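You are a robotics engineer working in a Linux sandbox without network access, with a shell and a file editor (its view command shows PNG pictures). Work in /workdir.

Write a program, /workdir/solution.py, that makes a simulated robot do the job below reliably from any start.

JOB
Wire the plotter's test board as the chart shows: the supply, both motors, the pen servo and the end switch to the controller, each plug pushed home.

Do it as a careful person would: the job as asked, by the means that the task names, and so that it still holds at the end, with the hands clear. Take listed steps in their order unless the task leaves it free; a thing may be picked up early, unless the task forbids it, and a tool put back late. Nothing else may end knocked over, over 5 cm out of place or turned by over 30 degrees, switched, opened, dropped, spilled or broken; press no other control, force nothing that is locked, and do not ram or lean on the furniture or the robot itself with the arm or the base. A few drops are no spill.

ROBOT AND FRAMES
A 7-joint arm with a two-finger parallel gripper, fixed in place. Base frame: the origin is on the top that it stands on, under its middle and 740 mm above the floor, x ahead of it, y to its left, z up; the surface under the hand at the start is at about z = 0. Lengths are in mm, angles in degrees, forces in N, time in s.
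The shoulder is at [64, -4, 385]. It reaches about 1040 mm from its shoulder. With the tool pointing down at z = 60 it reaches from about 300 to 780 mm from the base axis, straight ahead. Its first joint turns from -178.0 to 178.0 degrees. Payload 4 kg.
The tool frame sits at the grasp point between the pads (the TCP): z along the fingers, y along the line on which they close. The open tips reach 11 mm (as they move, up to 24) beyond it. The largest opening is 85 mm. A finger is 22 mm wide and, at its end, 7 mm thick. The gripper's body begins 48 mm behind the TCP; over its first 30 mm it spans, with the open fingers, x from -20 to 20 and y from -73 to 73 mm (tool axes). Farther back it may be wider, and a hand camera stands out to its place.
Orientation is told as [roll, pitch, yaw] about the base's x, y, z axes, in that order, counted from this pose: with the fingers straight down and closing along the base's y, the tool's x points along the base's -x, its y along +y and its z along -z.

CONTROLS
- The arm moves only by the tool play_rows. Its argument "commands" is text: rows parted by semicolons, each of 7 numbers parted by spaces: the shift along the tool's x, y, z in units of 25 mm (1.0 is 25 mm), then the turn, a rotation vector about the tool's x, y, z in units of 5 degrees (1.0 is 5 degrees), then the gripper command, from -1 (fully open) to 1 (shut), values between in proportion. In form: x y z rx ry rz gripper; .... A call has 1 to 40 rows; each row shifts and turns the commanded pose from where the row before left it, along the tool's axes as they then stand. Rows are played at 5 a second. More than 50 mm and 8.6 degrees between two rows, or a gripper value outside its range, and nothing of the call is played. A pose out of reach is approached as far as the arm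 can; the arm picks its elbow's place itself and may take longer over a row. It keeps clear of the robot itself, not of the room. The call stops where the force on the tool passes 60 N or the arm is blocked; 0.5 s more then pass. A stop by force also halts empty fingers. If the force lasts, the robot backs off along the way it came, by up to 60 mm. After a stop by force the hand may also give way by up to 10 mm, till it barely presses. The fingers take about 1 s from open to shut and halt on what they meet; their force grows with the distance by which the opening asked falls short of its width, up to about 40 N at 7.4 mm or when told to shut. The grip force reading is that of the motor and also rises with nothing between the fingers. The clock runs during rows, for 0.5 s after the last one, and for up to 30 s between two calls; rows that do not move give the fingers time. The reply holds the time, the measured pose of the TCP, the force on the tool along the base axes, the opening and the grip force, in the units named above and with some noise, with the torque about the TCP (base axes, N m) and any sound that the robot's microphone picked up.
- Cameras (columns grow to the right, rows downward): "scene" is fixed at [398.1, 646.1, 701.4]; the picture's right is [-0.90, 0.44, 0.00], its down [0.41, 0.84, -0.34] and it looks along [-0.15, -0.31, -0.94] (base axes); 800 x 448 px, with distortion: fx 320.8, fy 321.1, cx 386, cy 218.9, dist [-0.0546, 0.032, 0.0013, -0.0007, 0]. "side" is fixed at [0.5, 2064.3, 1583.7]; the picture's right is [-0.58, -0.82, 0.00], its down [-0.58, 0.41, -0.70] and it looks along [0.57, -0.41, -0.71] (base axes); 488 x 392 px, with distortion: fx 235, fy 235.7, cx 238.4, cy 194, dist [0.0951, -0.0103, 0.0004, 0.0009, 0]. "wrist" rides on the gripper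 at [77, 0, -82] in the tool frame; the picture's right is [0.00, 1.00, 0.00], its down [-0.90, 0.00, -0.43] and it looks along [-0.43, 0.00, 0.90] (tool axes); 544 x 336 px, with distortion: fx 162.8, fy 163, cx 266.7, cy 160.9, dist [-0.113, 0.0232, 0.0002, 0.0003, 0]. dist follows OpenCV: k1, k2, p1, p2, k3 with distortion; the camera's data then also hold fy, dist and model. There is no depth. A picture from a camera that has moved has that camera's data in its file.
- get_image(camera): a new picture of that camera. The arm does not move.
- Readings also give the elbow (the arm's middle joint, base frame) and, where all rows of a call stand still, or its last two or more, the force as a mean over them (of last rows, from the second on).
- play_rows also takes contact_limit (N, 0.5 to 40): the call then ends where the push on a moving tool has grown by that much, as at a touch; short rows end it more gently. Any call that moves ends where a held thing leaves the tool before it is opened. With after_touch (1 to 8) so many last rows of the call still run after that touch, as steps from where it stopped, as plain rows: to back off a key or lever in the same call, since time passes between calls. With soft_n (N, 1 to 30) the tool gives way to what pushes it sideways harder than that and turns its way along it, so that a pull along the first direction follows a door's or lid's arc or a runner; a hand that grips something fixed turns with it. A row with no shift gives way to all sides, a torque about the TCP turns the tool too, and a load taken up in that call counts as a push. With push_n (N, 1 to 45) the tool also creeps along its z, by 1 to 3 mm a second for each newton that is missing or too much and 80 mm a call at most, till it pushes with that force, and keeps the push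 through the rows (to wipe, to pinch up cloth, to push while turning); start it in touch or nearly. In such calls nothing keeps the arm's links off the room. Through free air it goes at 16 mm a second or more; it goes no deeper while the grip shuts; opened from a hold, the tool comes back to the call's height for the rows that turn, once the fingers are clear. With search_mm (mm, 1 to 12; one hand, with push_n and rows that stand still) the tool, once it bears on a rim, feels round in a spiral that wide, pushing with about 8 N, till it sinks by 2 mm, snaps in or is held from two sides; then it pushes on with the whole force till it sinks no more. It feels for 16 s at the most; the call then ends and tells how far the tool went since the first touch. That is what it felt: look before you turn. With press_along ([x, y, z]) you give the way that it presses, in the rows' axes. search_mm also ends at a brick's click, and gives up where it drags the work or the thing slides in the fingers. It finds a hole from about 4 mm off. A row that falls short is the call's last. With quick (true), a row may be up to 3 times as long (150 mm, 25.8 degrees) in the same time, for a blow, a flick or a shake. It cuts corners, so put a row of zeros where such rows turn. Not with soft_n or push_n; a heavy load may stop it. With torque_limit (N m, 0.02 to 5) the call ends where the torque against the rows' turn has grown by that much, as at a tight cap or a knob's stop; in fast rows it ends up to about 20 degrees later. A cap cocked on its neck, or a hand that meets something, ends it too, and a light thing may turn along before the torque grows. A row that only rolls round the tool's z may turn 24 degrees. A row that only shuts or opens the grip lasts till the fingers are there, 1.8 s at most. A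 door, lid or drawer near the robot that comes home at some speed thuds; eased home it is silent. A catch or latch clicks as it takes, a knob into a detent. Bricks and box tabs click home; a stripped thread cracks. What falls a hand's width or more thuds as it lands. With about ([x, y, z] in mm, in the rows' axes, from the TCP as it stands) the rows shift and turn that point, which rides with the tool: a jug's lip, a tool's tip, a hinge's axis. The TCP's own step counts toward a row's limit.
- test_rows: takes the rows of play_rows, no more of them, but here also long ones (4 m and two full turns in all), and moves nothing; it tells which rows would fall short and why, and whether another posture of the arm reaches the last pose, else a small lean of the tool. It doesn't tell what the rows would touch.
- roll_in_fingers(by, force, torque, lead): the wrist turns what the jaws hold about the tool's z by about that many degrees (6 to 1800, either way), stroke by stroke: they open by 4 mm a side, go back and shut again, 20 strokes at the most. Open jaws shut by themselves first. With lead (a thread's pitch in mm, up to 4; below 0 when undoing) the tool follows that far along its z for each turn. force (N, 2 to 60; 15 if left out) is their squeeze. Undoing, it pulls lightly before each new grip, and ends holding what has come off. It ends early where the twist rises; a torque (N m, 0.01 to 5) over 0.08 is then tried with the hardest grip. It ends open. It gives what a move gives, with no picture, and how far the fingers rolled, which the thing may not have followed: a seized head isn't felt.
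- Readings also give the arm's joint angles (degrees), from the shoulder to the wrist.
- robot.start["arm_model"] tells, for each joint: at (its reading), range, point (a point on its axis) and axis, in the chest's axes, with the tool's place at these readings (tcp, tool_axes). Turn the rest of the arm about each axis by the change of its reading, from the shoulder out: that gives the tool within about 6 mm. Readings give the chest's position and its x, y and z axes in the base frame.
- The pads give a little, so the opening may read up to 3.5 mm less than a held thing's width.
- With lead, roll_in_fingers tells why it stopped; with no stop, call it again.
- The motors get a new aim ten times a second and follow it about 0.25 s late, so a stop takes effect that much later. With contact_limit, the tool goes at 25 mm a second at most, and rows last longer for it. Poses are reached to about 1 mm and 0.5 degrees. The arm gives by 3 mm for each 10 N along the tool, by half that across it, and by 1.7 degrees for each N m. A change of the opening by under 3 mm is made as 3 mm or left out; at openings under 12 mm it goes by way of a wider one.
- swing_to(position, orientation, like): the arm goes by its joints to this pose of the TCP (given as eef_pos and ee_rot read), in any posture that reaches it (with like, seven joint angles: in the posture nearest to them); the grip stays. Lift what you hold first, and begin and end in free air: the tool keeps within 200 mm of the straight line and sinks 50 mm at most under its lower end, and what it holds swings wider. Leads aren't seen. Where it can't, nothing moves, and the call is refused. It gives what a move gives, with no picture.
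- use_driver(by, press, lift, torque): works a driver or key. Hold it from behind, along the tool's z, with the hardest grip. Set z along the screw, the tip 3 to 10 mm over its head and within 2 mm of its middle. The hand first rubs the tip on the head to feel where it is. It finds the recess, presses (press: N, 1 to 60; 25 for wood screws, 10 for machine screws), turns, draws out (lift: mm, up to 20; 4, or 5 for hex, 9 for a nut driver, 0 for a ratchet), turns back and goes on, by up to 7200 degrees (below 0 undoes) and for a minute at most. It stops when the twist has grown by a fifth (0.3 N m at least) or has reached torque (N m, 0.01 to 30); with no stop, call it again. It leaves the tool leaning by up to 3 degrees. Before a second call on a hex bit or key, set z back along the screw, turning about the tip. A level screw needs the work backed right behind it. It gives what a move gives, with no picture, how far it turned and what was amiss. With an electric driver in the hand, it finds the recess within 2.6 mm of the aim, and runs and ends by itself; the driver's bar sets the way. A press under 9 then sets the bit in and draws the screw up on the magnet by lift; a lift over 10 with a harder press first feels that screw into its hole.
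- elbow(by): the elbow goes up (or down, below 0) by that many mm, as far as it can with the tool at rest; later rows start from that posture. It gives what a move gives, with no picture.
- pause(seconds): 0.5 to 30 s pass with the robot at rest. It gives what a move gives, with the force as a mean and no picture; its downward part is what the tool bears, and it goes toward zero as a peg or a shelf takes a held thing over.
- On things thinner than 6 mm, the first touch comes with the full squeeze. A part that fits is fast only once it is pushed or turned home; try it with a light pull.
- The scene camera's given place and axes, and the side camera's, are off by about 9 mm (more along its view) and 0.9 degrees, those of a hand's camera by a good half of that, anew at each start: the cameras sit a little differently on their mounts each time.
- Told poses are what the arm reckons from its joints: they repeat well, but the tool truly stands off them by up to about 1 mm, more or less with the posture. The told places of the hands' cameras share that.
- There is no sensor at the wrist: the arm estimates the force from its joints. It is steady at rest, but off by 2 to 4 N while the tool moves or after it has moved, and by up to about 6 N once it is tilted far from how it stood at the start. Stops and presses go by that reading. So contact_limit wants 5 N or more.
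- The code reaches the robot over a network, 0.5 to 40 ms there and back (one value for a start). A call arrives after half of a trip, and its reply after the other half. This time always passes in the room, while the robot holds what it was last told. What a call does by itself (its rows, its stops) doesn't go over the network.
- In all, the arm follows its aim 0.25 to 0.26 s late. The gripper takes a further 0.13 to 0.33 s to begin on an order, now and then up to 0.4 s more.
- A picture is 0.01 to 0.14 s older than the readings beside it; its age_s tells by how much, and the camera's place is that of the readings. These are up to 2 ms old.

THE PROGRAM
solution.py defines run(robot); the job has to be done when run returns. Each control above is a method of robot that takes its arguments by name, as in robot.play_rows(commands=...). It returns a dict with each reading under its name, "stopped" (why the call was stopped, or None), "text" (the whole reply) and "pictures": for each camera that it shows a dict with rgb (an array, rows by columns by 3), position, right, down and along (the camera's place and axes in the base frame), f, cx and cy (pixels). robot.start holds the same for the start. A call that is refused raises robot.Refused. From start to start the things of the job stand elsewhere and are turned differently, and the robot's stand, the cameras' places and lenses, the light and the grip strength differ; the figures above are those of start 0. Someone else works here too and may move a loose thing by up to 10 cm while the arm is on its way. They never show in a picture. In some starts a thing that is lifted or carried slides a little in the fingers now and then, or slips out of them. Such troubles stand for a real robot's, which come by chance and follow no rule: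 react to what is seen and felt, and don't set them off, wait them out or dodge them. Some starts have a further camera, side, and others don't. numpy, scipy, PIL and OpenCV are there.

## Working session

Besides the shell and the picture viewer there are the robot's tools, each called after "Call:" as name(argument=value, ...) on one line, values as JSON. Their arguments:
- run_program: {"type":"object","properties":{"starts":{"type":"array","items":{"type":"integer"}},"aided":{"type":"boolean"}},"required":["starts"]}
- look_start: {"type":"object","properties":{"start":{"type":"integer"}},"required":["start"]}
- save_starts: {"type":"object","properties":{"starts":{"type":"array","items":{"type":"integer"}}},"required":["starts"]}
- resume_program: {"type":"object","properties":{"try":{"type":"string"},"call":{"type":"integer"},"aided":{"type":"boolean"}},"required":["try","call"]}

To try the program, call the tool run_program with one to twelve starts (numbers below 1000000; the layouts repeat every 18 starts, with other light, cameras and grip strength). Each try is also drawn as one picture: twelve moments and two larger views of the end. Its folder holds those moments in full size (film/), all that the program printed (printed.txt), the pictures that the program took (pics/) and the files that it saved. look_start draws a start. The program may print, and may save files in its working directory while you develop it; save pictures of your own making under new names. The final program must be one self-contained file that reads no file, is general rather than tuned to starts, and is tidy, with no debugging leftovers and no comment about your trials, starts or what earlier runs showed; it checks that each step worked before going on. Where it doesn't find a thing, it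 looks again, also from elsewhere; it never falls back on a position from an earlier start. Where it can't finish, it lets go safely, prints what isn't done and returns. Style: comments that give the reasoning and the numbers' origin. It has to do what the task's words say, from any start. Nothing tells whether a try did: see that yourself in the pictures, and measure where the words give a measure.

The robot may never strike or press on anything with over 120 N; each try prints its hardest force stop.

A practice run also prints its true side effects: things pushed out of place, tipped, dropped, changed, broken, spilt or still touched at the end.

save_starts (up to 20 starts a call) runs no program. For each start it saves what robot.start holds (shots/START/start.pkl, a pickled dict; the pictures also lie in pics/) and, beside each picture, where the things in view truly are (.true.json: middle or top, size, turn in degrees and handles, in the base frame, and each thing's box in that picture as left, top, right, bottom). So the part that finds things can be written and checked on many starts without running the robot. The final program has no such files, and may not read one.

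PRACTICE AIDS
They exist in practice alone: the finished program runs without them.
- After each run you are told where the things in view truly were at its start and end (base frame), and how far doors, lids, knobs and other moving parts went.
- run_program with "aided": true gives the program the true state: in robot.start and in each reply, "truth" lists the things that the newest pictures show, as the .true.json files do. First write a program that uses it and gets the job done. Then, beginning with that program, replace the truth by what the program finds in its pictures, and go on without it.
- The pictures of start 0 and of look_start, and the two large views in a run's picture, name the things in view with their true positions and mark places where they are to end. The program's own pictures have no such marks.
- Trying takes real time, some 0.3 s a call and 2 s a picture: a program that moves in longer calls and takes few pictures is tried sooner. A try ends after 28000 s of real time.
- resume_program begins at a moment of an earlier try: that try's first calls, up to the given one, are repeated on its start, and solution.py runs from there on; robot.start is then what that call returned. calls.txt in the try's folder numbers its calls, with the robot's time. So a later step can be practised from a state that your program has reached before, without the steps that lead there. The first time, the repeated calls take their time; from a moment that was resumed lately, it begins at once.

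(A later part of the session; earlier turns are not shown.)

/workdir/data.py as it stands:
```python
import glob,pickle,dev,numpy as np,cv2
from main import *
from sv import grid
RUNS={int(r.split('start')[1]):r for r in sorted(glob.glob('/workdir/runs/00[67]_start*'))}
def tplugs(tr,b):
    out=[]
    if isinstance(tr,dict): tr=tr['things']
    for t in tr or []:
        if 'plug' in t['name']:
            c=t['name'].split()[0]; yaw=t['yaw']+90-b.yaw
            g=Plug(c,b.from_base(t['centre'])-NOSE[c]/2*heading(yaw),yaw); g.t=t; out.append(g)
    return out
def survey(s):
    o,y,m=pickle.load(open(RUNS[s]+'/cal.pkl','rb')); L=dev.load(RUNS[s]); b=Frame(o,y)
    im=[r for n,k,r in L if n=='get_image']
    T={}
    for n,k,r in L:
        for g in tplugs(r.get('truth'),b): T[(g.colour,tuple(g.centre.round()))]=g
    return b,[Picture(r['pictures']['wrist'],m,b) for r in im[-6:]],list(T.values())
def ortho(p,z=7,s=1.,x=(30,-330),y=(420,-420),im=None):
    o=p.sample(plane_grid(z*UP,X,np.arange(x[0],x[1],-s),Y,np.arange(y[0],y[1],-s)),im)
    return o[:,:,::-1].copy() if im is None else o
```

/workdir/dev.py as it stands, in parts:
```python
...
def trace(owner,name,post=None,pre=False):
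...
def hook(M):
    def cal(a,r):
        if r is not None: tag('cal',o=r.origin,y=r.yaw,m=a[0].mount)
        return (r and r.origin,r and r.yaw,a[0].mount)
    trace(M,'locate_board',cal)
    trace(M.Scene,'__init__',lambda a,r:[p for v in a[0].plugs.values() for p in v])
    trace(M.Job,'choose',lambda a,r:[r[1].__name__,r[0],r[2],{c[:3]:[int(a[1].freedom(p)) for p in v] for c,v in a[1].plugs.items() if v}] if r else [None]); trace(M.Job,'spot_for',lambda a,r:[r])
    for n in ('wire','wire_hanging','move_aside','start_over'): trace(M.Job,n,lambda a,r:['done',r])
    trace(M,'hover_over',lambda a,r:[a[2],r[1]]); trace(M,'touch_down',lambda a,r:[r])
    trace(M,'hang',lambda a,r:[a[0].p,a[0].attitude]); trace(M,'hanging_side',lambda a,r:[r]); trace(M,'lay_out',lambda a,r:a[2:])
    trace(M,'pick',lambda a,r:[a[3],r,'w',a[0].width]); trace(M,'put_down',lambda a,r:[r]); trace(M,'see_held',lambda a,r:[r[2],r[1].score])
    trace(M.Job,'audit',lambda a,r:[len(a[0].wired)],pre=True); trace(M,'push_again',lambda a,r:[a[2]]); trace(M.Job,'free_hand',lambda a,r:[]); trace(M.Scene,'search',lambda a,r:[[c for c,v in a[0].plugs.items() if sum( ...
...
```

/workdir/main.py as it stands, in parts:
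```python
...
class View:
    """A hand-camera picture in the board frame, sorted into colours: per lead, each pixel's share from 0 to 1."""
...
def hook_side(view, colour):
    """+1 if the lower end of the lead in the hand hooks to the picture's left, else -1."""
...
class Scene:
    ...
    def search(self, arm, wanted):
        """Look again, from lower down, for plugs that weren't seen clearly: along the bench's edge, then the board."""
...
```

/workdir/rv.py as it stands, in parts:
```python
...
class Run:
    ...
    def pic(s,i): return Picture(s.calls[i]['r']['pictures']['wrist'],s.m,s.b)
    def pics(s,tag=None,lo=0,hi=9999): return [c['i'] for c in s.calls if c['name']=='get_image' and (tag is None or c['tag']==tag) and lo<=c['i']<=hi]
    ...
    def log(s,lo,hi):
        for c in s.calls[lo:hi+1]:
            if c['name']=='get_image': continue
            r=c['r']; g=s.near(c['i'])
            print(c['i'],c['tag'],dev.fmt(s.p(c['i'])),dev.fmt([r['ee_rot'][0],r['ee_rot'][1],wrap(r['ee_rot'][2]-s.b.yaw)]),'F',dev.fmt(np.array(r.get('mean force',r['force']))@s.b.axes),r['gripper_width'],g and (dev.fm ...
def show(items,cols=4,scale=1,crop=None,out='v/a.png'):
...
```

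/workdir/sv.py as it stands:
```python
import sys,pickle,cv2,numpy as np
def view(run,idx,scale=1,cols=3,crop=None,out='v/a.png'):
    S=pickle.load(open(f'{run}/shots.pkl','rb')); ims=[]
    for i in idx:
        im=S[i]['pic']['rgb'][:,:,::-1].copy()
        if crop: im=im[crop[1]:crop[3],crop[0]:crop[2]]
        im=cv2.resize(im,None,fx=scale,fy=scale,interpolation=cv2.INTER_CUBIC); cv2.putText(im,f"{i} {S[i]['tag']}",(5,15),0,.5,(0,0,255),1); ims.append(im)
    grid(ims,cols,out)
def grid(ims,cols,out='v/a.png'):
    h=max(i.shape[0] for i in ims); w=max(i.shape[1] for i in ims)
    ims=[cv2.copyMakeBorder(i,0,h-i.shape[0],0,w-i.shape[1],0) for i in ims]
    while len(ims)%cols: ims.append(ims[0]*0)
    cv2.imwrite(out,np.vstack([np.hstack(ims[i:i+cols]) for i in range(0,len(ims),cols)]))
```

Call:
run_program(starts=[43,26,27,40,53,71,42,45,48,50,54,55], aided=true)

```text
start 43: the program ran to its end; ended at 909 s after 498 calls; force stops 0; side effects: none; picture: runs/020_start43/film.png
truly, at the start (base frame, mm): black lead middle [383.0, 421.0, 3.0]; black plug middle [406.0, 315.0, 7.0], turned 176.0 degrees; black plug middle [346.0, 319.0, 7.0], turned 176.0 degrees; red lead middle [847.0, 381.0, 3.0]; red plug middle [835.0, 273.0, 7.0], turned 158.0 degrees; red plug middle [780.0, 296.0, 7.0], turned 158.0 degrees; blue lead middle [255.0, 381.0, 3.0]; blue plug middle [251.0, 273.0, 7.0], turned 162.0 degrees; blue plug middle [194.0, 292.0, 7.0], turned 162.0 degrees; orange lead middle [667.0, 332.0, 3.0]; orange plug middle [662.0, 224.0, 7.0], turned 161.0 degrees; orange plug middle [605.0, 243.0, 7.0], turned 161.0 degrees; green lead middle [460.0, 356.0, 3.0]; green plug middle [503.0, 257.0, 7.0], turned -173.0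 degrees; green plug middle [443.0, 250.0, 7.0], turned -173.0 degrees; wiring chart middle [376.0, -59.0, 133.0], turned 180.0 degrees
truly, at the end (base frame, mm): black lead middle [675.0, 282.0, 22.0]; black plug middle [770.0, 192.0, 42.0], turned -180.0 degrees; black plug middle [580.0, 192.0, 42.0], turned 180.0 degrees; red lead middle [602.0, 290.0, 22.0]; red plug middle [665.0, 192.0, 42.0], turned -180.0 degrees; red plug middle [540.0, 192.0, 42.0], turned 180.0 degrees; blue lead middle [423.0, 286.0, 21.0]; blue plug middle [500.0, 192.0, 42.0], turned -180.0 degrees; blue plug middle [345.0, 192.0, 42.0], turned 180.0 degrees; orange lead middle [368.0, 283.0, 22.0]; orange plug middle [460.0, 192.0, 42.0], turned -180.0 degrees; orange plug middle [275.0, 192.0, 42.0], turned 180.0 degrees; green lead middle [312.0, 276.0, 21.0]; green plug middle [420.0, 192.0, 42.0], turned -180.0 degrees; green plug middle [205.0, 192.0, 42.0], turned 180.0 degrees; wiring chart middle [376.0, -59.0, 133.0], turned 180.0 degrees
All ten plugs are home.
real 1500

start 26: the program ran to its end; ended at 1130 s after 631 calls; force stops 0; side effects: none; picture: runs/020_start26/film.png
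truly, at the start (base frame, mm): black lead middle [299.0, 375.0, 3.0]; black plug middle [375.0, 305.0, 7.0], turned -153.0 degrees; black plug middle [327.0, 264.0, 7.0], turned -156.0 degrees; red lead middle [728.0, 403.0, 3.0]; red plug middle [776.0, 300.0, 7.0], turned -164.0 degrees; red plug middle [725.0, 304.0, 7.0], turned -163.0 degrees; blue lead middle [262.0, 378.0, 5.0]; blue plug middle [268.0, 272.0, 7.0], turned 166.0 degrees; blue plug middle [213.0, 282.0, 7.0], turned 167.0 degrees; orange lead middle [639.0, 340.0, 3.0]; orange plug middle [664.0, 237.0, 7.0], turned 180.0 degrees; orange plug middle [603.0, 237.0, 7.0], turned 175.0 degrees; green lead middle [559.0, 341.0, 3.0]; green plug middle [566.0, 233.0, 7.0], turned 167.0 degrees; green plug middle [508.0, 246.0, 7.0], turned 167.0 degrees
truly, at the end (base frame, mm): black lead middle [675.0, 281.0, 22.0]; black plug middle [770.0, 192.0, 42.0], turned -179.0 degrees; black plug middle [580.0, 192.0, 42.0], turned 180.0 degrees; red lead middle [602.0, 290.0, 22.0]; red plug middle [665.0, 192.0, 42.0], turned -180.0 degrees; red plug middle [540.0, 192.0, 42.0], turned 180.0 degrees; blue lead middle [422.0, 286.0, 20.0]; blue plug middle [500.0, 192.0, 42.0], turned -180.0 degrees; blue plug middle [345.0, 192.0, 42.0], turned 180.0 degrees; orange lead middle [368.0, 283.0, 22.0]; orange plug middle [460.0, 192.0, 42.0], turned -180.0 degrees; orange plug middle [275.0, 192.0, 42.0], turned 180.0 degrees; green lead middle [313.0, 276.0, 20.0]; green plug middle [420.0, 192.0, 42.0], turned -180.0 degrees; green plug middle [205.0, 192.0, 42.0], turned 180.0 degrees; wiring chart middle [463.0, -50.0, 133.0], turned -179.0 degrees
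All ten plugs are home.
real 1863

start 27: the program ran to its end; ended at 860 s after 474 calls; force stops 0; side effects: none; picture: runs/020_start27/film.png
truly, at the start (base frame, mm): black lead middle [500.0, 171.0, 3.0]; black plug middle [500.0, 63.0, 7.0], turned 163.0 degrees; black plug middle [442.0, 79.0, 7.0], turned 164.0 degrees; red lead middle [760.0, -60.0, 3.0]; red plug middle [760.0, -168.0, 7.0], turned 164.0 degrees; red plug middle [703.0, -151.0, 7.0], turned 164.0 degrees; blue lead middle [487.0, 243.0, 3.0]; blue plug middle [435.0, 148.0, 7.0], turned 134.0 degrees; blue plug middle [392.0, 191.0, 7.0], turned 135.0 degrees; orange lead middle [667.0, -98.0, 3.0]; orange plug middle [625.0, -197.0, 7.0], turned 141.0 degrees; orange plug middle [579.0, -160.0, 7.0], turned 141.0 degrees; green lead middle [539.0, 11.0, 3.0]; green plug middle [480.0, -79.0, 7.0], turned 130.0 degrees; green plug middle [441.0, -33.0, 7.0], turned 130.0 degrees
truly, at the end (base frame, mm): black lead middle [641.0, -172.0, 22.0]; black plug middle [645.0, -303.0, 42.0], turned 135.0 degrees; black plug middle [510.0, -168.0, 42.0], turned 135.0 degrees; red lead middle [596.0, -115.0, 22.0]; red plug middle [571.0, -228.0, 42.0], turned 135.0 degrees; red plug middle [482.0, -140.0, 42.0], turned 135.0 degrees; blue lead middle [465.0, 10.0, 20.0]; blue plug middle [454.0, -112.0, 42.0], turned 135.0 degrees; blue plug middle [345.0, -2.0, 42.0], turned 135.0 degrees; orange lead middle [424.0, 46.0, 20.0]; orange plug middle [426.0, -83.0, 42.0], turned 135.0 degrees; orange plug middle [295.0, 47.0, 42.0], turned 135.0 degrees; green lead middle [381.0, 80.0, 20.0]; green plug middle [397.0, -55.0, 42.0], turned 135.0 degrees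; green plug middle [246.0, 97.0, 42.0], turned 135.0 degrees; wiring chart middle [321.0, -351.0, 133.0], turned 142.0 degrees
All ten plugs are home.
real 1485

start 40: the program ran to its end; ended at 1291 s after 670 calls; force stops 0; side effects: none; picture: runs/020_start40/film.png
truly, at the start (base frame, mm): black lead middle [501.0, 34.0, 3.0]; black plug middle [420.0, -42.0, 7.0], turned 120.0 degrees; black plug middle [401.0, 8.0, 7.0], turned 123.0 degrees; red lead middle [767.0, -270.0, 3.0]; red plug middle [684.0, -340.0, 7.0], turned 114.0 degrees; red plug middle [660.0, -285.0, 7.0], turned 114.0 degrees; blue lead middle [402.0, 64.0, 3.0]; blue plug middle [308.0, 10.0, 7.0], turned 104.0 degrees; blue plug middle [294.0, 68.0, 7.0], turned 103.0 degrees; orange lead middle [658.0, -84.0, 3.0]; orange plug middle [651.0, -191.0, 7.0], turned 160.0 degrees; orange plug middle [594.0, -171.0, 7.0], turned 160.0 degrees; green lead middle [585.0, -26.0, 3.0]; green plug middle [548.0, -127.0, 7.0], turned 144.0 degrees; green plug middle [500.0, -92.0, 7.0], turned 144.0 degrees
truly, at the end (base frame, mm): black lead middle [641.0, -243.0, 23.0]; black plug middle [645.0, -373.0, 42.0], turned 135.0 degrees; black plug middle [510.0, -239.0, 42.0], turned 135.0 degrees; red lead middle [596.0, -185.0, 22.0]; red plug middle [571.0, -299.0, 42.0], turned 135.0 degrees; red plug middle [482.0, -210.0, 42.0], turned 135.0 degrees; blue lead middle [465.0, -60.0, 22.0]; blue plug middle [344.0, -73.0, 42.0], turned -45.0 degrees; blue plug middle [454.0, -182.0, 42.0], turned -45.0 degrees; orange lead middle [424.0, -25.0, 21.0]; orange plug middle [426.0, -154.0, 42.0], turned 135.0 degrees; orange plug middle [295.0, -23.0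, 42.0], turned 135.0 degrees; green lead middle [381.0, 9.0, 20.0]; green plug middle [397.0, -126.0, 42.0], turned 135.0 degrees; green plug middle [245.0, 26.0, 42.0], turned 135.0 degrees; wiring chart middle [240.0, -367.0, 133.0], turned 140.0 degrees
All ten plugs are home.
real 2126

start 53: the program ran to its end; ended at 1030 s after 559 calls; force stops 0; side effects: none; picture: runs/020_start53/film.png
truly, at the start (base frame, mm): black lead middle [571.0, 0.0, 3.0]; black plug middle [504.0, -86.0, 7.0], turned 126.0 degrees; black plug middle [469.0, -37.0, 7.0], turned 126.0 degrees; red lead middle [790.0, -195.0, 3.0]; red plug middle [799.0, -303.0, 7.0], turned 169.0 degrees; red plug middle [740.0, -291.0, 7.0], turned 169.0 degrees; blue lead middle [504.0, 114.0, 3.0]; blue plug middle [453.0, 19.0, 7.0], turned 135.0 degrees; blue plug middle [410.0, 61.0, 7.0], turned 135.0 degrees; orange lead middle [659.0, -19.0, 3.0]; orange plug middle [660.0, -127.0, 7.0], turned 164.0 degrees; orange plug middle [602.0, -110.0, 7.0], turned 164.0 degrees; green lead middle [613.0, -92.0, 3.0]; green plug middle [559.0, -172.0, 7.0], turned 139.0 degrees; green plug middle [514.0, -132.0, 7.0], turned 139.0 degrees
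truly, at the end (base frame, mm): black lead middle [677.0, -279.0, 22.0]; black plug middle [680.0, -409.0, 42.0], turned 135.0 degrees; black plug middle [546.0, -274.0, 42.0], turned 135.0 degrees; red lead middle [631.0, -220.0, 22.0]; red plug middle [606.0, -334.0, 42.0], turned 135.0 degrees; red plug middle [518.0, -246.0, 42.0], turned 135.0 degrees; blue lead middle [501.0, -95.0, 24.0]; blue plug middle [380.0, -108.0, 42.0], turned -45.0 degrees; blue plug middle [489.0, -217.0, 42.0], turned -45.0 degrees; orange lead middle [460.0, -60.0, 21.0]; orange plug middle [461.0, -189.0, 42.0], turned 135.0 degrees; orange plug middle [331.0, -59.0, 42.0], turned 134.0 degrees; green lead middle [416.0, -34.0, 21.0]; green plug middle [433.0, -161.0, 42.0], turned 135.0 degrees; green plug middle [281.0, -9.0, 42.0], turned 135.0 degrees; wiring chart middle [275.0, -364.0, 133.0], turned 132.0 degrees
All ten plugs are home.
real 1685

start 71: the program ran to its end; ended at 976 s after 513 calls; force stops 0; side effects: none; picture: runs/020_start71/film.png
truly, at the start (base frame, mm): black lead middle [571.0, -1.0, 3.0]; black plug middle [504.0, -86.0, 7.0], turned 126.0 degrees; black plug middle [469.0, -37.0, 7.0], turned 126.0 degrees; red lead middle [790.0, -196.0, 3.0]; red plug middle [799.0, -303.0, 7.0], turned 169.0 degrees; red plug middle [740.0, -291.0, 7.0], turned 169.0 degrees; blue lead middle [504.0, 114.0, 3.0]; blue plug middle [453.0, 19.0, 7.0], turned 135.0 degrees; blue plug middle [410.0, 61.0, 7.0], turned 135.0 degrees; orange lead middle [659.0, -19.0, 3.0]; orange plug middle [660.0, -127.0, 7.0], turned 164.0 degrees; orange plug middle [602.0, -111.0, 7.0], turned 164.0 degrees; green lead middle [613.0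, -92.0, 3.0]; green plug middle [559.0, -172.0, 7.0], turned 139.0 degrees; green plug middle [514.0, -132.0, 7.0], turned 139.0 degrees
truly, at the end (base frame, mm): black lead middle [677.0, -279.0, 23.0]; black plug middle [680.0, -409.0, 42.0], turned 135.0 degrees; black plug middle [546.0, -275.0, 43.0], turned 135.0 degrees; red lead middle [631.0, -221.0, 22.0]; red plug middle [606.0, -334.0, 42.0], turned 135.0 degrees; red plug middle [517.0, -246.0, 42.0], turned 135.0 degrees; blue lead middle [500.0, -96.0, 20.0]; blue plug middle [489.0, -218.0, 42.0], turned 135.0 degrees; blue plug middle [380.0, -108.0, 43.0], turned 135.0 degrees; orange lead middle [459.0, -61.0, 19.0]; orange plug middle [461.0, -189.0, 42.0], turned 136.0 degrees; orange plug middle [330.0, -59.0, 42.0], turned 135.0 degrees; green lead middle [416.0, -35.0, 21.0]; green plug middle [433.0, -161.0, 42.0], turned 135.0 degrees; green plug middle [281.0, -9.0, 42.0], turned 135.0 degrees; wiring chart middle [275.0, -364.0, 133.0], turned 132.0 degrees
All ten plugs are home.
real 1647

start 42: the program ran to its end; ended at 1123 s after 606 calls; force stops 0; side effects: none; picture: runs/020_start42/film.png
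truly, at the start (base frame, mm): black lead middle [380.0, 438.0, 3.0]; black plug middle [436.0, 346.0, 7.0], turned -165.0 degrees; black plug middle [379.0, 330.0, 7.0], turned -165.0 degrees; red lead middle [802.0, 455.0, 3.0]; red plug middle [820.0, 349.0, 7.0], turned 173.0 degrees; red plug middle [760.0, 356.0, 7.0], turned 173.0 degrees; blue lead middle [229.0, 456.0, 3.0]; blue plug middle [286.0, 364.0, 7.0], turned -164.0 degrees; blue plug middle [229.0, 348.0, 7.0], turned -164.0 degrees; orange lead middle [651.0, 486.0, 3.0]; orange plug middle [668.0, 380.0, 7.0], turned 173.0 degrees; orange plug middle [608.0, 387.0, 7.0], turned 173.0 degrees; green lead middle [557.0, 472.0, 3.0]; green plug middle [517.0, 372.0, 7.0], turned 142.0 degrees; green plug middle [470.0, 409.0, 7.0], turned 142.0 degrees; wiring chart middle [376.0, 47.0, 133.0], turned 175.0 degrees
truly, at the end (base frame, mm): black lead middle [676.0, 382.0, 23.0]; black plug middle [770.0, 292.0, 42.0], turned 180.0 degrees; black plug middle [580.0, 292.0, 43.0], turned -180.0 degrees; red lead middle [603.0, 390.0, 22.0]; red plug middle [665.0, 292.0, 42.0], turned -180.0 degrees; red plug middle [540.0, 292.0, 42.0], turned 180.0 degrees; blue lead middle [422.0, 386.0, 20.0]; blue plug middle [500.0, 292.0, 43.0], turned -180.0 degrees; blue plug middle [345.0, 292.0, 42.0], turned 180.0 degrees; orange lead middle [368.0, 382.0, 20.0]; orange plug middle [460.0, 292.0, 42.0], turned -180.0 degrees; orange plug middle [275.0, 292.0, 42.0], turned 179.0 degrees; green lead middle [312.0, 376.0, 18.0]; green plug middle [420.0, 292.0, 41.0], turned -180.0 degrees; green plug middle [205.0, 292.0, 41.0], turned 180.0 degrees; wiring chart middle [376.0, 47.0, 133.0],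 turned 175.0 degrees
All ten plugs are home.
real 1893

start 45: the program ran to its end; ended at 932 s after 508 calls; force stops 0; side effects: none; picture: runs/020_start45/film.png
truly, at the start (base frame, mm): black lead middle [500.0, 171.0, 3.0]; black plug middle [500.0, 63.0, 7.0], turned 163.0 degrees; black plug middle [442.0, 79.0, 7.0], turned 164.0 degrees; red lead middle [760.0, -60.0, 3.0]; red plug middle [760.0, -168.0, 7.0], turned 164.0 degrees; red plug middle [703.0, -151.0, 7.0], turned 164.0 degrees; blue lead middle [487.0, 243.0, 3.0]; blue plug middle [435.0, 148.0, 7.0], turned 134.0 degrees; blue plug middle [392.0, 191.0, 7.0], turned 135.0 degrees; orange lead middle [667.0, -98.0, 3.0]; orange plug middle [625.0, -197.0, 7.0], turned 141.0 degrees; orange plug middle [579.0, -160.0, 7.0], turned 141.0 degrees; green lead middle [539.0, 11.0, 3.0]; green plug middle [480.0, -79.0, 7.0], turned 130.0 degrees; green plug middle [441.0, -33.0, 7.0], turned 130.0 degrees
truly, at the end (base frame, mm): black lead middle [641.0, -172.0, 22.0]; black plug middle [645.0, -303.0, 42.0], turned 135.0 degrees; black plug middle [510.0, -168.0, 42.0], turned 135.0 degrees; red lead middle [596.0, -114.0, 22.0]; red plug middle [571.0, -228.0, 42.0], turned 135.0 degrees; red plug middle [482.0, -140.0, 42.0], turned 135.0 degrees; blue lead middle [465.0, 10.0, 20.0]; blue plug middle [454.0, -112.0, 42.0], turned 135.0 degrees; blue plug middle [344.0, -2.0, 42.0], turned 135.0 degrees; orange lead middle [425.0, 46.0, 21.0]; orange plug middle [426.0, -83.0, 42.0], turned 135.0 degrees; orange plug middle [295.0, 48.0, 42.0], turned 134.0 degrees; green lead middle [381.0, 80.0, 20.0]; green plug middle [397.0, -55.0, 42.0],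 turned 135.0 degrees; green plug middle [245.0, 97.0, 42.0], turned 135.0 degrees; wiring chart middle [321.0, -351.0, 133.0], turned 142.0 degrees
All ten plugs are home.
real 1517

start 48: the program ran to its end; ended at 921 s after 491 calls; force stops 0; side effects: tb blue lead a on the floor; tb blue lead b on the floor; picture: runs/020_start48/film.png
truly, at the start (base frame, mm): black lead middle [628.0, -73.0, 3.0]; black plug middle [542.0, -121.0, 7.0], turned 102.0 degrees; black plug middle [524.0, -103.0, 7.0], turned 115.0 degrees; red lead middle [826.0, -317.0, 3.0]; red plug middle [760.0, -403.0, 7.0], turned 126.0 degrees; red plug middle [725.0, -354.0, 7.0], turned 126.0 degrees; blue lead middle [392.0, 72.0, 3.0]; blue plug middle [346.0, -26.0, 7.0], turned 139.0 degrees; blue plug middle [301.0, 13.0, 7.0], turned 139.0 degrees; orange lead middle [672.0, -286.0, 3.0]; orange plug middle [620.0, -380.0, 7.0], turned 135.0 degrees; orange plug middle [578.0, -338.0, 7.0], turned 135.0 degrees; green lead middle [613.0, -182.0, 3.0]; green plug middle [537.0, -260.0, 7.0], turned 118.0 degrees; green plug middle [509.0, -207.0, 7.0], turned 122.0 degrees
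truly, at the end (base frame, mm): black lead middle [641.0, -314.0, 23.0]; black plug middle [644.0, -444.0, 42.0], turned 135.0 degrees; black plug middle [510.0, -310.0, 43.0], turned 135.0 degrees; red lead middle [596.0, -256.0, 22.0]; red plug middle [570.0, -370.0, 42.0], turned 135.0 degrees; red plug middle [482.0, -281.0, 42.0], turned 135.0 degrees; blue lead middle [555.0, 375.0, -736.0]; blue plug middle [646.0, 302.0, -733.0], turned -141.0 degrees; blue plug middle [611.0, 313.0, -732.0], turned -111.0 degrees; orange lead middle [424.0, -95.0, 21.0]; orange plug middle [426.0, -225.0, 42.0], turned 135.0 degrees; orange plug middle [295.0, -94.0, 42.0], turned 135.0 degrees; green lead middle [381.0, -61.0, 21.0]; green plug middle [397.0, -196.0, 42.0], turned 135.0 degrees; green plug middle [245.0, -45.0, 42.0], turned 135.0 degrees; wiring chart middle [209.0, -367.0, 133.0], turned 129.0 degrees
Not done: no plug is home in controller B, motor B.
real 1566

start 50: the program ran to its end; ended at 919 s after 480 calls; force stops 0; side effects: none; picture: runs/020_start50/film.png
truly, at the start (base frame, mm): black lead middle [549.0, -83.0, 3.0]; black plug middle [489.0, -173.0, 7.0], turned 131.0 degrees; black plug middle [450.0, -127.0, 7.0], turned 131.0 degrees; red lead middle [759.0, -285.0, 3.0]; red plug middle [742.0, -392.0, 7.0], turned 155.0 degrees; red plug middle [688.0, -366.0, 7.0], turned 155.0 degrees; blue lead middle [569.0, 90.0, 2.0]; blue plug middle [513.0, -3.0, 7.0], turned 132.0 degrees; blue plug middle [472.0, 42.0, 7.0], turned 132.0 degrees; orange lead middle [697.0, -159.0, 3.0]; orange plug middle [694.0, -266.0, 7.0], turned 162.0 degrees; orange plug middle [637.0, -248.0, 7.0], turned 162.0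 degrees; green lead middle [589.0, -38.0, 4.0]; green plug middle [577.0, -143.0, 7.0], turned 156.0 degrees; green plug middle [523.0, -125.0, 7.0], turned 156.0 degrees
truly, at the end (base frame, mm): black lead middle [678.0, -280.0, 23.0]; black plug middle [680.0, -409.0, 42.0], turned 135.0 degrees; black plug middle [546.0, -275.0, 42.0], turned 135.0 degrees; red lead middle [631.0, -221.0, 22.0]; red plug middle [606.0, -334.0, 42.0], turned 135.0 degrees; red plug middle [517.0, -246.0, 42.0], turned 135.0 degrees; blue lead middle [501.0, -95.0, 22.0]; blue plug middle [489.0, -218.0, 42.0], turned 135.0 degrees; blue plug middle [380.0, -108.0, 42.0], turned 135.0 degrees; orange lead middle [460.0, -60.0, 21.0]; orange plug middle [461.0, -189.0, 43.0], turned 135.0 degrees; orange plug middle [330.0, -59.0, 42.0], turned 135.0 degrees; green lead middle [416.0, -27.0, 20.0]; green plug middle [433.0, -161.0, 43.0], turned 135.0 degrees; green plug middle [281.0, -9.0, 43.0], turned 134.0 degrees; wiring chart middle [239.0, -363.0, 133.0], turned 128.0 degrees
All ten plugs are home.
real 1506

start 54: the program ran to its end; ended at 924 s after 480 calls; force stops 0; side effects: none; picture: runs/020_start54/film.png
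truly, at the start (base frame, mm): black lead middle [464.0, 360.0, 3.0]; black plug middle [449.0, 253.0, 7.0], turned 157.0 degrees; black plug middle [394.0, 278.0, 7.0], turned 156.0 degrees; red lead middle [759.0, 460.0, 2.0]; red plug middle [768.0, 353.0, 7.0], turned 168.0 degrees; red plug middle [709.0, 365.0, 7.0], turned 168.0 degrees; blue lead middle [313.0, 353.0, 3.0]; blue plug middle [280.0, 250.0, 7.0], turned 146.0 degrees; blue plug middle [230.0, 284.0, 7.0], turned 146.0 degrees; orange lead middle [740.0, 331.0, 3.0]; orange plug middle [714.0, 226.0, 7.0], turned 150.0 degrees; orange plug middle [662.0, 256.0, 7.0], turned 150.0 degrees; green lead middle [526.0, 379.0, 4.0]; green plug middle [549.0, 274.0, 7.0], turned 177.0 degrees; green plug middle [491.0, 278.0, 7.0], turned 177.0 degrees; wiring chart middle [505.0, -66.0, 133.0], turned -170.0 degrees
truly, at the end (base frame, mm): black lead middle [675.0, 281.0, 20.0]; black plug middle [770.0, 192.0, 42.0], turned -180.0 degrees; black plug middle [580.0, 192.0, 42.0], turned 180.0 degrees; red lead middle [603.0, 288.0, 18.0]; red plug middle [665.0, 192.0, 42.0], turned -180.0 degrees; red plug middle [540.0, 192.0, 42.0], turned 180.0 degrees; blue lead middle [421.0, 286.0, 20.0]; blue plug middle [500.0, 192.0, 42.0], turned -180.0 degrees; blue plug middle [345.0, 192.0, 42.0], turned 180.0 degrees; orange lead middle [367.0, 282.0, 20.0]; orange plug middle [460.0, 192.0, 42.0], turned -180.0 degrees; orange plug middle [275.0, 192.0, 42.0], turned 180.0 degrees; green lead middle [313.0, 276.0, 22.0]; green plug middle [420.0, 192.0, 42.0], turned -180.0 degrees; green plug middle [205.0, 192.0, 42.0], turned 180.0 degrees; wiring chart middle [505.0, -66.0, 133.0], turned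 -170.0 degrees
All ten plugs are home.
real 1549

start 55: the program ran to its end; ended at 1345 s after 681 calls; force stops 0; side effects: none; picture: runs/020_start55/film.png
truly, at the start (base frame, mm): black lead middle [400.0, 105.0, 3.0]; black plug middle [382.0, -2.0, 7.0], turned 154.0 degrees; black plug middle [328.0, 24.0, 7.0], turned 154.0 degrees; red lead middle [776.0, -313.0, 3.0]; red plug middle [689.0, -377.0, 7.0], turned 110.0 degrees; red plug middle [669.0, -320.0, 7.0], turned 110.0 degrees; blue lead middle [351.0, 179.0, 3.0]; blue plug middle [274.0, 104.0, 7.0], turned 118.0 degrees; blue plug middle [246.0, 157.0, 7.0], turned 118.0 degrees; orange lead middle [552.0, -66.0, 3.0]; orange plug middle [555.0, -174.0, 7.0], turned 165.0 degrees; orange plug middle [497.0, -159.0, 7.0], turned 165.0 degrees; green lead middle [488.0, -9.0, 3.0]; green plug middle [455.0, -111.0, 7.0], turned 146.0 degrees; green plug middle [405.0, -78.0, 7.0], turned 146.0 degrees; wiring chart middle [282.0, -373.0, 133.0], turned 139.0 degrees
truly, at the end (base frame, mm): black lead middle [606.0, -208.0, 22.0]; black plug middle [609.0, -338.0, 42.0], turned 135.0 degrees; black plug middle [475.0, -204.0, 42.0], turned 135.0 degrees; red lead middle [561.0, -150.0, 22.0]; red plug middle [535.0, -264.0, 42.0], turned 135.0 degrees; red plug middle [447.0, -175.0, 42.0], turned 135.0 degrees; blue lead middle [430.0, -25.0, 20.0]; blue plug middle [419.0, -147.0, 42.0], turned 135.0 degrees; blue plug middle [309.0, -37.0, 42.0], turned 135.0 degrees; orange lead middle [390.0, 11.0, 22.0]; orange plug middle [390.0, -119.0, 42.0], turned 135.0 degrees; orange plug middle [259.0, 12.0, 42.0], turned 135.0 degrees; green lead middle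 [345.0, 45.0, 20.0]; green plug middle [362.0, -90.0, 42.0], turned 135.0 degrees; green plug middle [210.0, 62.0, 42.0], turned 135.0 degrees; wiring chart middle [282.0, -373.0, 133.0], turned 139.0 degrees
All ten plugs are home.
real 2157
```

```bash
cd /workdir; python3 summ.py 020 | sed -e 's/<free_hand >@[0-9]* //g; s/{thud[a-z, ]* None}//g; s/<search ([a-z]*)>@[0-9]* //g' | cut -c1-520; grep -B7 -A3 DROP runs/020_start48/trace.txt | cut -c1-170 | head -24; grep -h see_held runs/020*/trace.txt | awk '{ if ($4>3||$4<-3||$5<0.6) print}' | tr '\n' ' '
```

```text
020_start26 L8 1127s BPv KPv GH(0,-8,0).+ G.+ O.+ O.+ BH.+ B.r+@248 R(-20,4,0).+ R(0,-8,0).+ KH(0,4,0)<DROPz 419.9>[BLOCKED]@341 KPh[empty]@374 KP~<DROPz 420.6>[BLOCKED]@403 KP[side]?-1v@429 KH(0,4,0).r+@463 K~.r....[FAIL]v@505 K.r+@588 seat10 x-1.0..0.6 s0.77 
020_start27 L9 857s BPv KP<DROPz 420.2>[BLOCKED]@54 GH(0,-12,0).+ G.+ OH(0,-8,0).+ O.+ BH.+ B<DROPz 105.1>[BLOCKED]@258 B(0,-7,-10)v B.r+@304 R.+ R.+ KH~.+ K.r+@434 seat10 x-0.4..0.8 s0.81 
020_start40 L4 1288s BPv KPv GH(0,-16,0).+ G.+ OH(0,-8,0)~.+ O<DROPz 59.9>[BLOCKED]@189 O@218 O@230 seat3 x-1.8..6.4 s-0.75 O[UNPLUG]{pop None}?-1v@242 OH(0,-8,0)~.r+@275 O.+ BH<DROPz 328.0>[BLOCKED]@345 BH~[empty]@373 BP~[side]?-1v@393 BP?-1v@431 B.r+@466 B.r+@496 R.+ R.+ KH.+ K.r+@629 seat10 x-0.6..0.4 s0.83 
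020_start42 L6 1120s BPv KPv GH.+ G.+ O.+ O<DROPz 104.4>[BLOCKED]@182 O@218 O@224 <push_again controller PEN>@238 seat3 x-13.0..-0.4 s0.4 O[UNPLUG]{pop None}?-1v@230 O<DROPz 104.1>[BLOCKED]@269 OH(0,-8,0).r+@291 O.+ BH.+ B.r+@398 R(-20,16,0).+ R(20,-14,0)~v R.+ KH(0,4,0).+ K.r+@553 <push_again controller STOP>@602 seat10 x-3.0..1.0 s0.75 .
020_start43 L7 906s BPv KPv GH(0,-8,0)~.+ G<DROPz 105.4>[BLOCKED]@124 G(0,-4,0).+ O.+ O.+ BH<DROPz 236.7>[BLOCKED]@235 BP?1v@256 B.+ B.r+@320 R(-20,16,0).+ R.+ KH(0,4,0).+ K.r+@457 seat10 x-0.8..0.6 s0.85 
020_start45 L9 929s BPv KPv GH(0,-12,0)~.+ G.+ OH(0,-8,0)<DROPz 404.5>[BLOCKED]@154 OP(-180,0,0)v O(0,-8,0).r+@216 O~.+ BH.+ B.r+@318 R.+ R<DROPz 103.7>[BLOCKED]@376 R(0,-12,0)~.+ KH.+ K.r+@468 seat10 x-1.4..1.4 s0.77 
020_start48 L12 917s BP<DROPz 224.7>[BLOCKED]@22 BP(0,-7,0)v GH(0,-20,0).+ G.+ OH(0,-4,0).+ O.+ KP~v BH<DROPz 224.6>[BLOCKED]@241 R(-20,12,0).+ R(0,-8,0).+ KH.+ K.r+@436 NONE@489 
020_start50 L14 916s GPv KP<DROPz 321.6>[BLOCKED]@54 GH(0,-12,0)<DROPz 421.6>[BLOCKED]@76 GH(0,-12,0).r+@99 G.r+@139 KP~[side]?1v@169 OH.+ O.r+@240 BH.+ B.+ R(0,-4,0).+ R(0,-8,0).+ KH.+ K.r+@439 seat10 x-0.6..0.6 s0.86 
020_start53 L17 1027s BPv KPv OP~<DROPz 157.3>[BLOCKED]@86 OP~v GH(0,-12,0).+ G~.+ O.r+@212 O.+ BH<DROPz 320.5>[BLOCKED]@275 BP?-1v@297 B.+ B.r.+@363 R(20,-8,0)~.+ R(0,-12,0).+ KH.+ K.r+@517 seat10 x-1.0..1.0 s0.83 
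020_start54 L0 920s BPv KPv G(0,-8,0).+ G.+ RP(0,28,0)v OH.+ O.+ BH.+ B.+ RH<DROPz 197.6>[BLOCKED]@312 RH.+ R.r+@371 KH(0,4,0).+ K~.r+@441 seat10 x-0.8..0.8 s0.82 
020_start55 L1 1342s BP(0,-7,0)v KPv GH(0,-20,0).+ G.+ O(0,-16,0).+ O.+ B(0,-4,0).+ B<DROPz 104.2>[BLOCKED]@241 B@263 B@269 seat5 x0.0..0.0 s-1.0 B[UNPLUG]{pop None}?1v@275 BP?-1v@308 B(0,-4,0).r+@343 B<DROPz 104.7>[BLOCKED]@376 B@398 B@404 R.+ R.+ KH.+ K.r+@508 seat9 x-15.2..0.4 s-1.0 B[UNPLUG]{pop None}?1v@543 BP?-1v@576 B(0,-4,0).r+@611 B.r+@646 seat10 x-1.0..1.4 s0.79 
020_start71 L17 973s BPv KPv OPv GH(0,-12,0).+ G.+ OH.+ O.r+@221 BH<DROPz 419.6>[BLOCKED]@253 BH.r+@276 B.r+@315 R(20,-8,0).+ R(0,-12,0)<DROPz 103.9>[BLOCKED]@378 R(0,-12,0)~.+ KH.+ K.r+@472 seat10 x-0.6..1.2 s0.82 
[22 39s] search ()
[22 39s] __init__ <green -85.0,6.7 yaw-15 s0.78 m0.99> <green -67.0,64.1 yaw-18 s0.75 m0.96> <orange -41.4,206.5 yaw0 s0.79 m0.95> <orange -41.4,146.9 yaw0 s0.80 m0.94> <
[22 39s] choose move_aside blue (<blue -97.0,-237.7 yaw3 s0.83 m1.00>) {'gre': [340, 340], 'ora': [340, 340], 'blu': [340, 340], 'red': [340, 340], 'bla': [340, 340]}
[24 53s] hover_over (0,0,0) <blue -96.4,-237.5 yaw3 s0.92 m1.05>
[28 58s] touch_down -0.4
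[32 64s] pick (28.0,0.0) (blue,(0,0,0),(-1.7,0.0,18.2)) w 16.1
[34 72s]    ! play_rows thud None
[34 72s] DROP z 224.7
[37 77s] free_hand
[43 85s] search ()
[43 85s] __init__ <green -85.0,6.4 yaw-15 s0.76 m0.98> <green -67.0,63.9 yaw-18 s0.75 m0.96> <orange -41.0,206.3 yaw0 s0.79 m0.95> <orange -40.7,146.6 yaw0 s0.79 m0.94> <
--
[241 505s] search ()
[241 505s] __init__ <blue -190.4,-322.4 yaw8 s0.86 m1.02> <blue -193.4,-255.6 yaw6 s0.84 m1.02> <red -132.6,262.7 yaw-9 s0.78 m0.99> <red -123.7,322.0 yaw-9 s0.76 m0.98> 
[241 505s] choose wire_hanging blue (<blue -190.4,-322.4 yaw8 s0.86 m1.02>,motor B) {'blu': [340, 340], 'red': [340, 340], 'bla': [340, 340]}
[243 518s] hover_over (0,0,0) <blue -190.5,-321.1 yaw3 s0.93 m1.04>
[247 523s] touch_down -0.1
[251 529s] pick (28.0,0.0) (blue,(0,0,0),(-2.2,0.0,19.2)) w 16.1
[253 536s]    ! play_rows thud, thud None
[253 536s] DROP z 224.6
[256 542s] free_hand
[280 583s] search (blue)
[280 583s] __init__ <red -132.6,263.4 yaw-8 s0.79 m0.99> <red -124.0,322.3 yaw-9 s0.77 m0.98> <black -185.2,-431.9 yaw3 s0.92 m1.01> <black -192.3,-370.6 yaw2 s0.87 m0.95
[419 862s] see_held 17.8 0.5 [74 168s] see_held 3.2 1.0 [366 698s] see_held 3.8 1.0 [320 647s] see_held 3.2 0.9 [425 813s] see_held 4.0 1.0 [485 939s] see_held 4.0 1.0 
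```

```bash
cd /workdir && sed -n '/^\[5[89][0-9] /,$p' runs/020_start42/trace.txt | cut -c1-170 | tail -22; python3 - <<'E'
from rv import *
import glob,re
ims=[]
for run in sorted(glob.glob('runs/020*')):
    tr=open(run+'/trace.txt').read()
    if 'hanging_side' not in tr: continue
    R=Run(run)
    for i in R.pics('hanging_side'):
        col=re.findall(r'choose \w+ (\w+)',tr[:re.search(rf'\[{i} \d+s\] hanging',tr).start()])[-1]
        p=R.pic(i); v=View(p,R.calls[i]['st']['gripper_width']); s=hook_side(v,col)
        im=cv2.resize(p.rgb[30:200,205:325,::-1],None,fx=1.25,fy=1.25,interpolation=cv2.INTER_CUBIC)
        m=cv2.resize((np.dstack([v.share[col],v.share[col],v.share['black']])[30:200,205:325]*255).astype(np.uint8),None,fx=1.25,fy=1.25)
        cv2.putText(im,f'{run[14:]} {i} {"LEFT" if s>0 else "RIGHT"} w{R.calls[i]["st"]["gripper_width"]:.0f}',(2,12),0,.42,(255,0,255),1); ims.append(np.vstack([im,m]))
grid(ims,12,'v/a.png')
R=Run('020_start42'); R.log(594,603)
E
```

```text
[580 1087s] wire done True
[580 1087s] audit...  
[583 1090s] fit_raised <black -12.2,269.8 yaw0 z42.3 p0.0 s0.92 m0.75> shift (0.8,-0.2,0.0)
[583 1090s] fit_raised <red -12.0,164.9 yaw0 z42.3 p0.0 s0.88 m0.81> shift (1.0,-0.1,0.0)
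[585 1092s] fit_raised <red -12.2,165.0 yaw0 z42.3 p0.0 s0.91 m0.80> shift (0.8,0.0,0.0)
[585 1092s] fit_raised <black -12.8,79.1 yaw0 z42.3 p0.0 s0.89 m0.69> shift (0.2,-0.9,0.0)
[585 1092s] fit_raised <red -12.2,39.1 yaw0 z42.3 p0.0 s0.90 m0.79> shift (0.8,-0.9,0.0)
[587 1094s] fit_raised <red -12.6,39.9 yaw0 z42.3 p0.0 s0.91 m0.79> shift (0.4,-0.1,0.0)
[587 1094s] fit_raised <blue -12.6,-0.7 yaw0 z42.3 p0.0 s0.90 m0.79> shift (0.4,-0.7,0.0)
[587 1094s] fit_raised <orange -13.0,-40.0 yaw0 z42.3 p0.0 s0.92 m0.73> shift (0.0,0.0,0.0)
[587 1094s] fit_raised <green -15.8,-82.5 yaw0 z42.3 p0.0 s0.81 m0.75> shift (-2.8,-2.5,0.0)
[589 1097s] fit_raised <green -16.0,-83.8 yaw0 z42.3 p0.0 s0.75 m0.66> shift (-3.0,-3.8,0.0)
[598 1112s] push 22.0 x (9.6,4.7,1.6) F (-17.8,6.7,0.3)
[602 1118s] push_again controller STOP
[602 1118s] fit_raised <blue -12.6,-155.2 yaw0 z42.3 p0.0 s0.86 m0.78> shift (0.4,-0.2,0.0)
[602 1118s] fit_raised <orange -12.0,-226.3 yaw0 z42.3 p0.0 s0.92 m0.73> shift (1.0,-1.3,0.0)
[604 1120s] fit_raised <orange -13.0,-224.7 yaw0 z42.3 p0.0 s0.94 m0.72> shift (0.0,0.3,0.0)
[604 1120s] fit_raised <green -14.0,-294.6 yaw0 z42.3 p0.0 s0.83 m0.78> shift (-1.0,0.4,0.0)
[604 1120s] audit 10
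594 push (-17.8,-79.2,61.2) (0.8,0.6,-0.1) F (-5.5,6.0,-0.7) 16.0 ('(-15.5,-78.4,41.4)', 93, [34.0, 49.0], 1)  
595 push (-16.0,-79.2,61.3) (0.7,0.7,-0.1) F (-7.5,4.8,0.5) 16.0 ('(-14.5,-78.4,41.4)', 93, [34.0, 49.0], 1)  
596 push (-14.9,-79.1,61.6) (0.8,1.0,0.0) F (-9.7,5.9,0.1) 16.0 ('(-12.5,-78.5,41.4)', 93, [34.0, 49.0], 1)  
597 push (-14.6,-79.1,61.8) (0.9,1.5,0.0) F (-15.2,5.9,0.4) 16.0 ('(-12.5,-78.5,42.4)', 92, [34.0, 49.0], 1)  
598 push (-14.4,-79.1,61.9) (0.9,1.8,0.1) F (-17.8,6.7,0.3) 16.0 ('(-12.5,-78.5,42.4)', 92, [34.0, 49.0], 1)  
599 push (-15.1,-78.9,61.4) (0.6,0.2,-0.3) F (-1.5,5.4,-0.7) 16.0 ('(-12.5,-78.4,41.4)', 94, [34.0, 49.0], 0)  
600 push (-15.1,-78.8,61.4) (0.6,0.2,-0.3) F (-0.5,-1.2,-1.0) 27.2 ('(-12.5,-78.4,41.4)', 93, [34.0, 49.0], 0)  
601 push (-13.7,-83.2,95.9) (0.4,-0.1,-0.3) F (-0.3,-2.4,-1.9) 27.2 ('(-12.5,-78.4,41.4)', 93, [34.0, 49.0], 0)  
602 push (-14.5,-83.6,105.7) (0.4,-0.1,-0.3) F (1.2,-2.6,-0.4) 27.2 ('(-12.5,-78.4,41.4)', 93, [34.0, 49.0], 0)  
603 fit_raised (-19.8,-224.9,139.9) (0.0,-0.2,-0.2) F (0.4,0.5,1.6) 85.1 ('(-13.0,-223.3,42.4)', 88, [35.0, 49.0], -1)  
```

View /workdir/v/a.png

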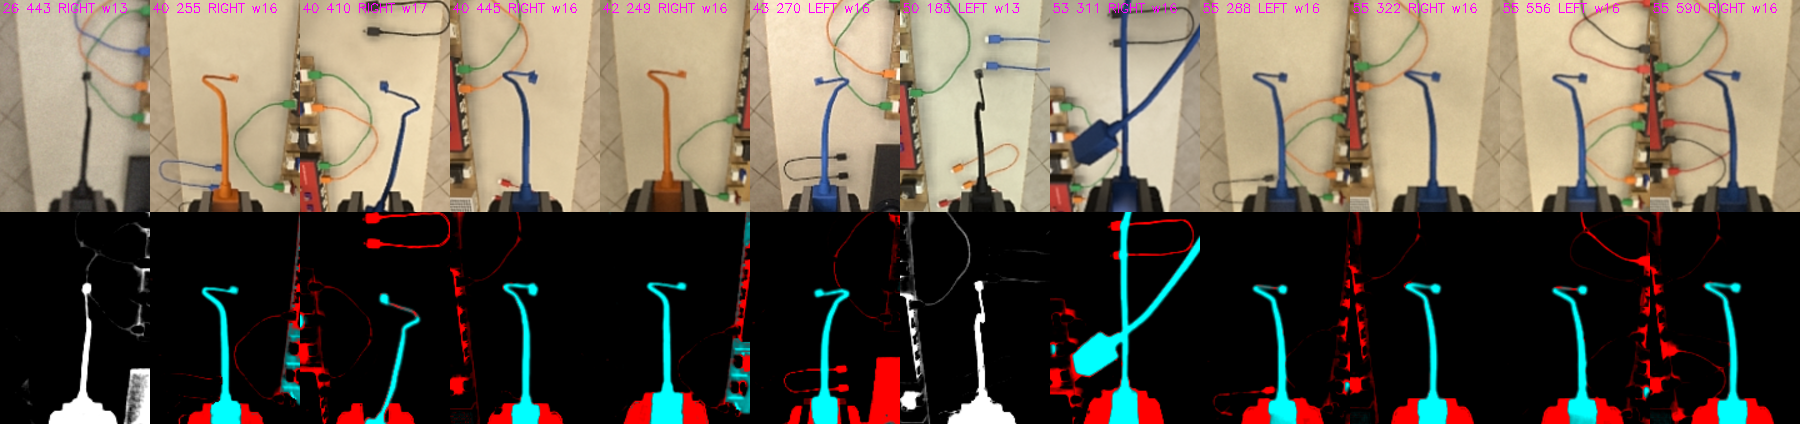

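```bash
cd /workdir && ls && mkdir -p old && cp -r src old/src_020 && cp main.py old/main_020.py && wc -l src/*.py main.py && cat build.py && cat solution.py
```

```text
__pycache__
ba0.py
ba1.py
ba8.pkl
build.py
data.py
dev.py
e1.py
ed.py
exp.py
lib.py
main.py
maps.pkl
meas.py
mkset.py
mont.py
old
ov.py
pics
reach.py
runs
rv.py
set1.pkl
shots
slidestat.pkl
slidestat.py
slips.py
solution.py
solution_dev.py
solution_drop.py
src
start0
summ.py
sv.py
t2.py
t3.py
t4.py
t5.py
t6.py
t7.py
tcal.py
tdet.py
teval.pkl
teval.py
tilt.py
tplan.py
tshow.py
tways.py
v
   293 src/a_core.py
   191 src/b_board.py
   276 src/c_plugs.py
   345 src/d_hands.py
   363 src/e_plan.py
  1468 main.py
  2936 total
import glob,sys
src=''.join(open(f).read() for f in sorted(glob.glob('/workdir/src/*.py')))
open('/workdir/main.py','w').write(src)
import sys,time; sys.path.insert(0,'/workdir')
import main,dev
def run(robot):
    robot=dev.Dropper(robot); dev.hook(main)
    main.run(robot)
    print('real',round(time.time()-robot.t0))
```

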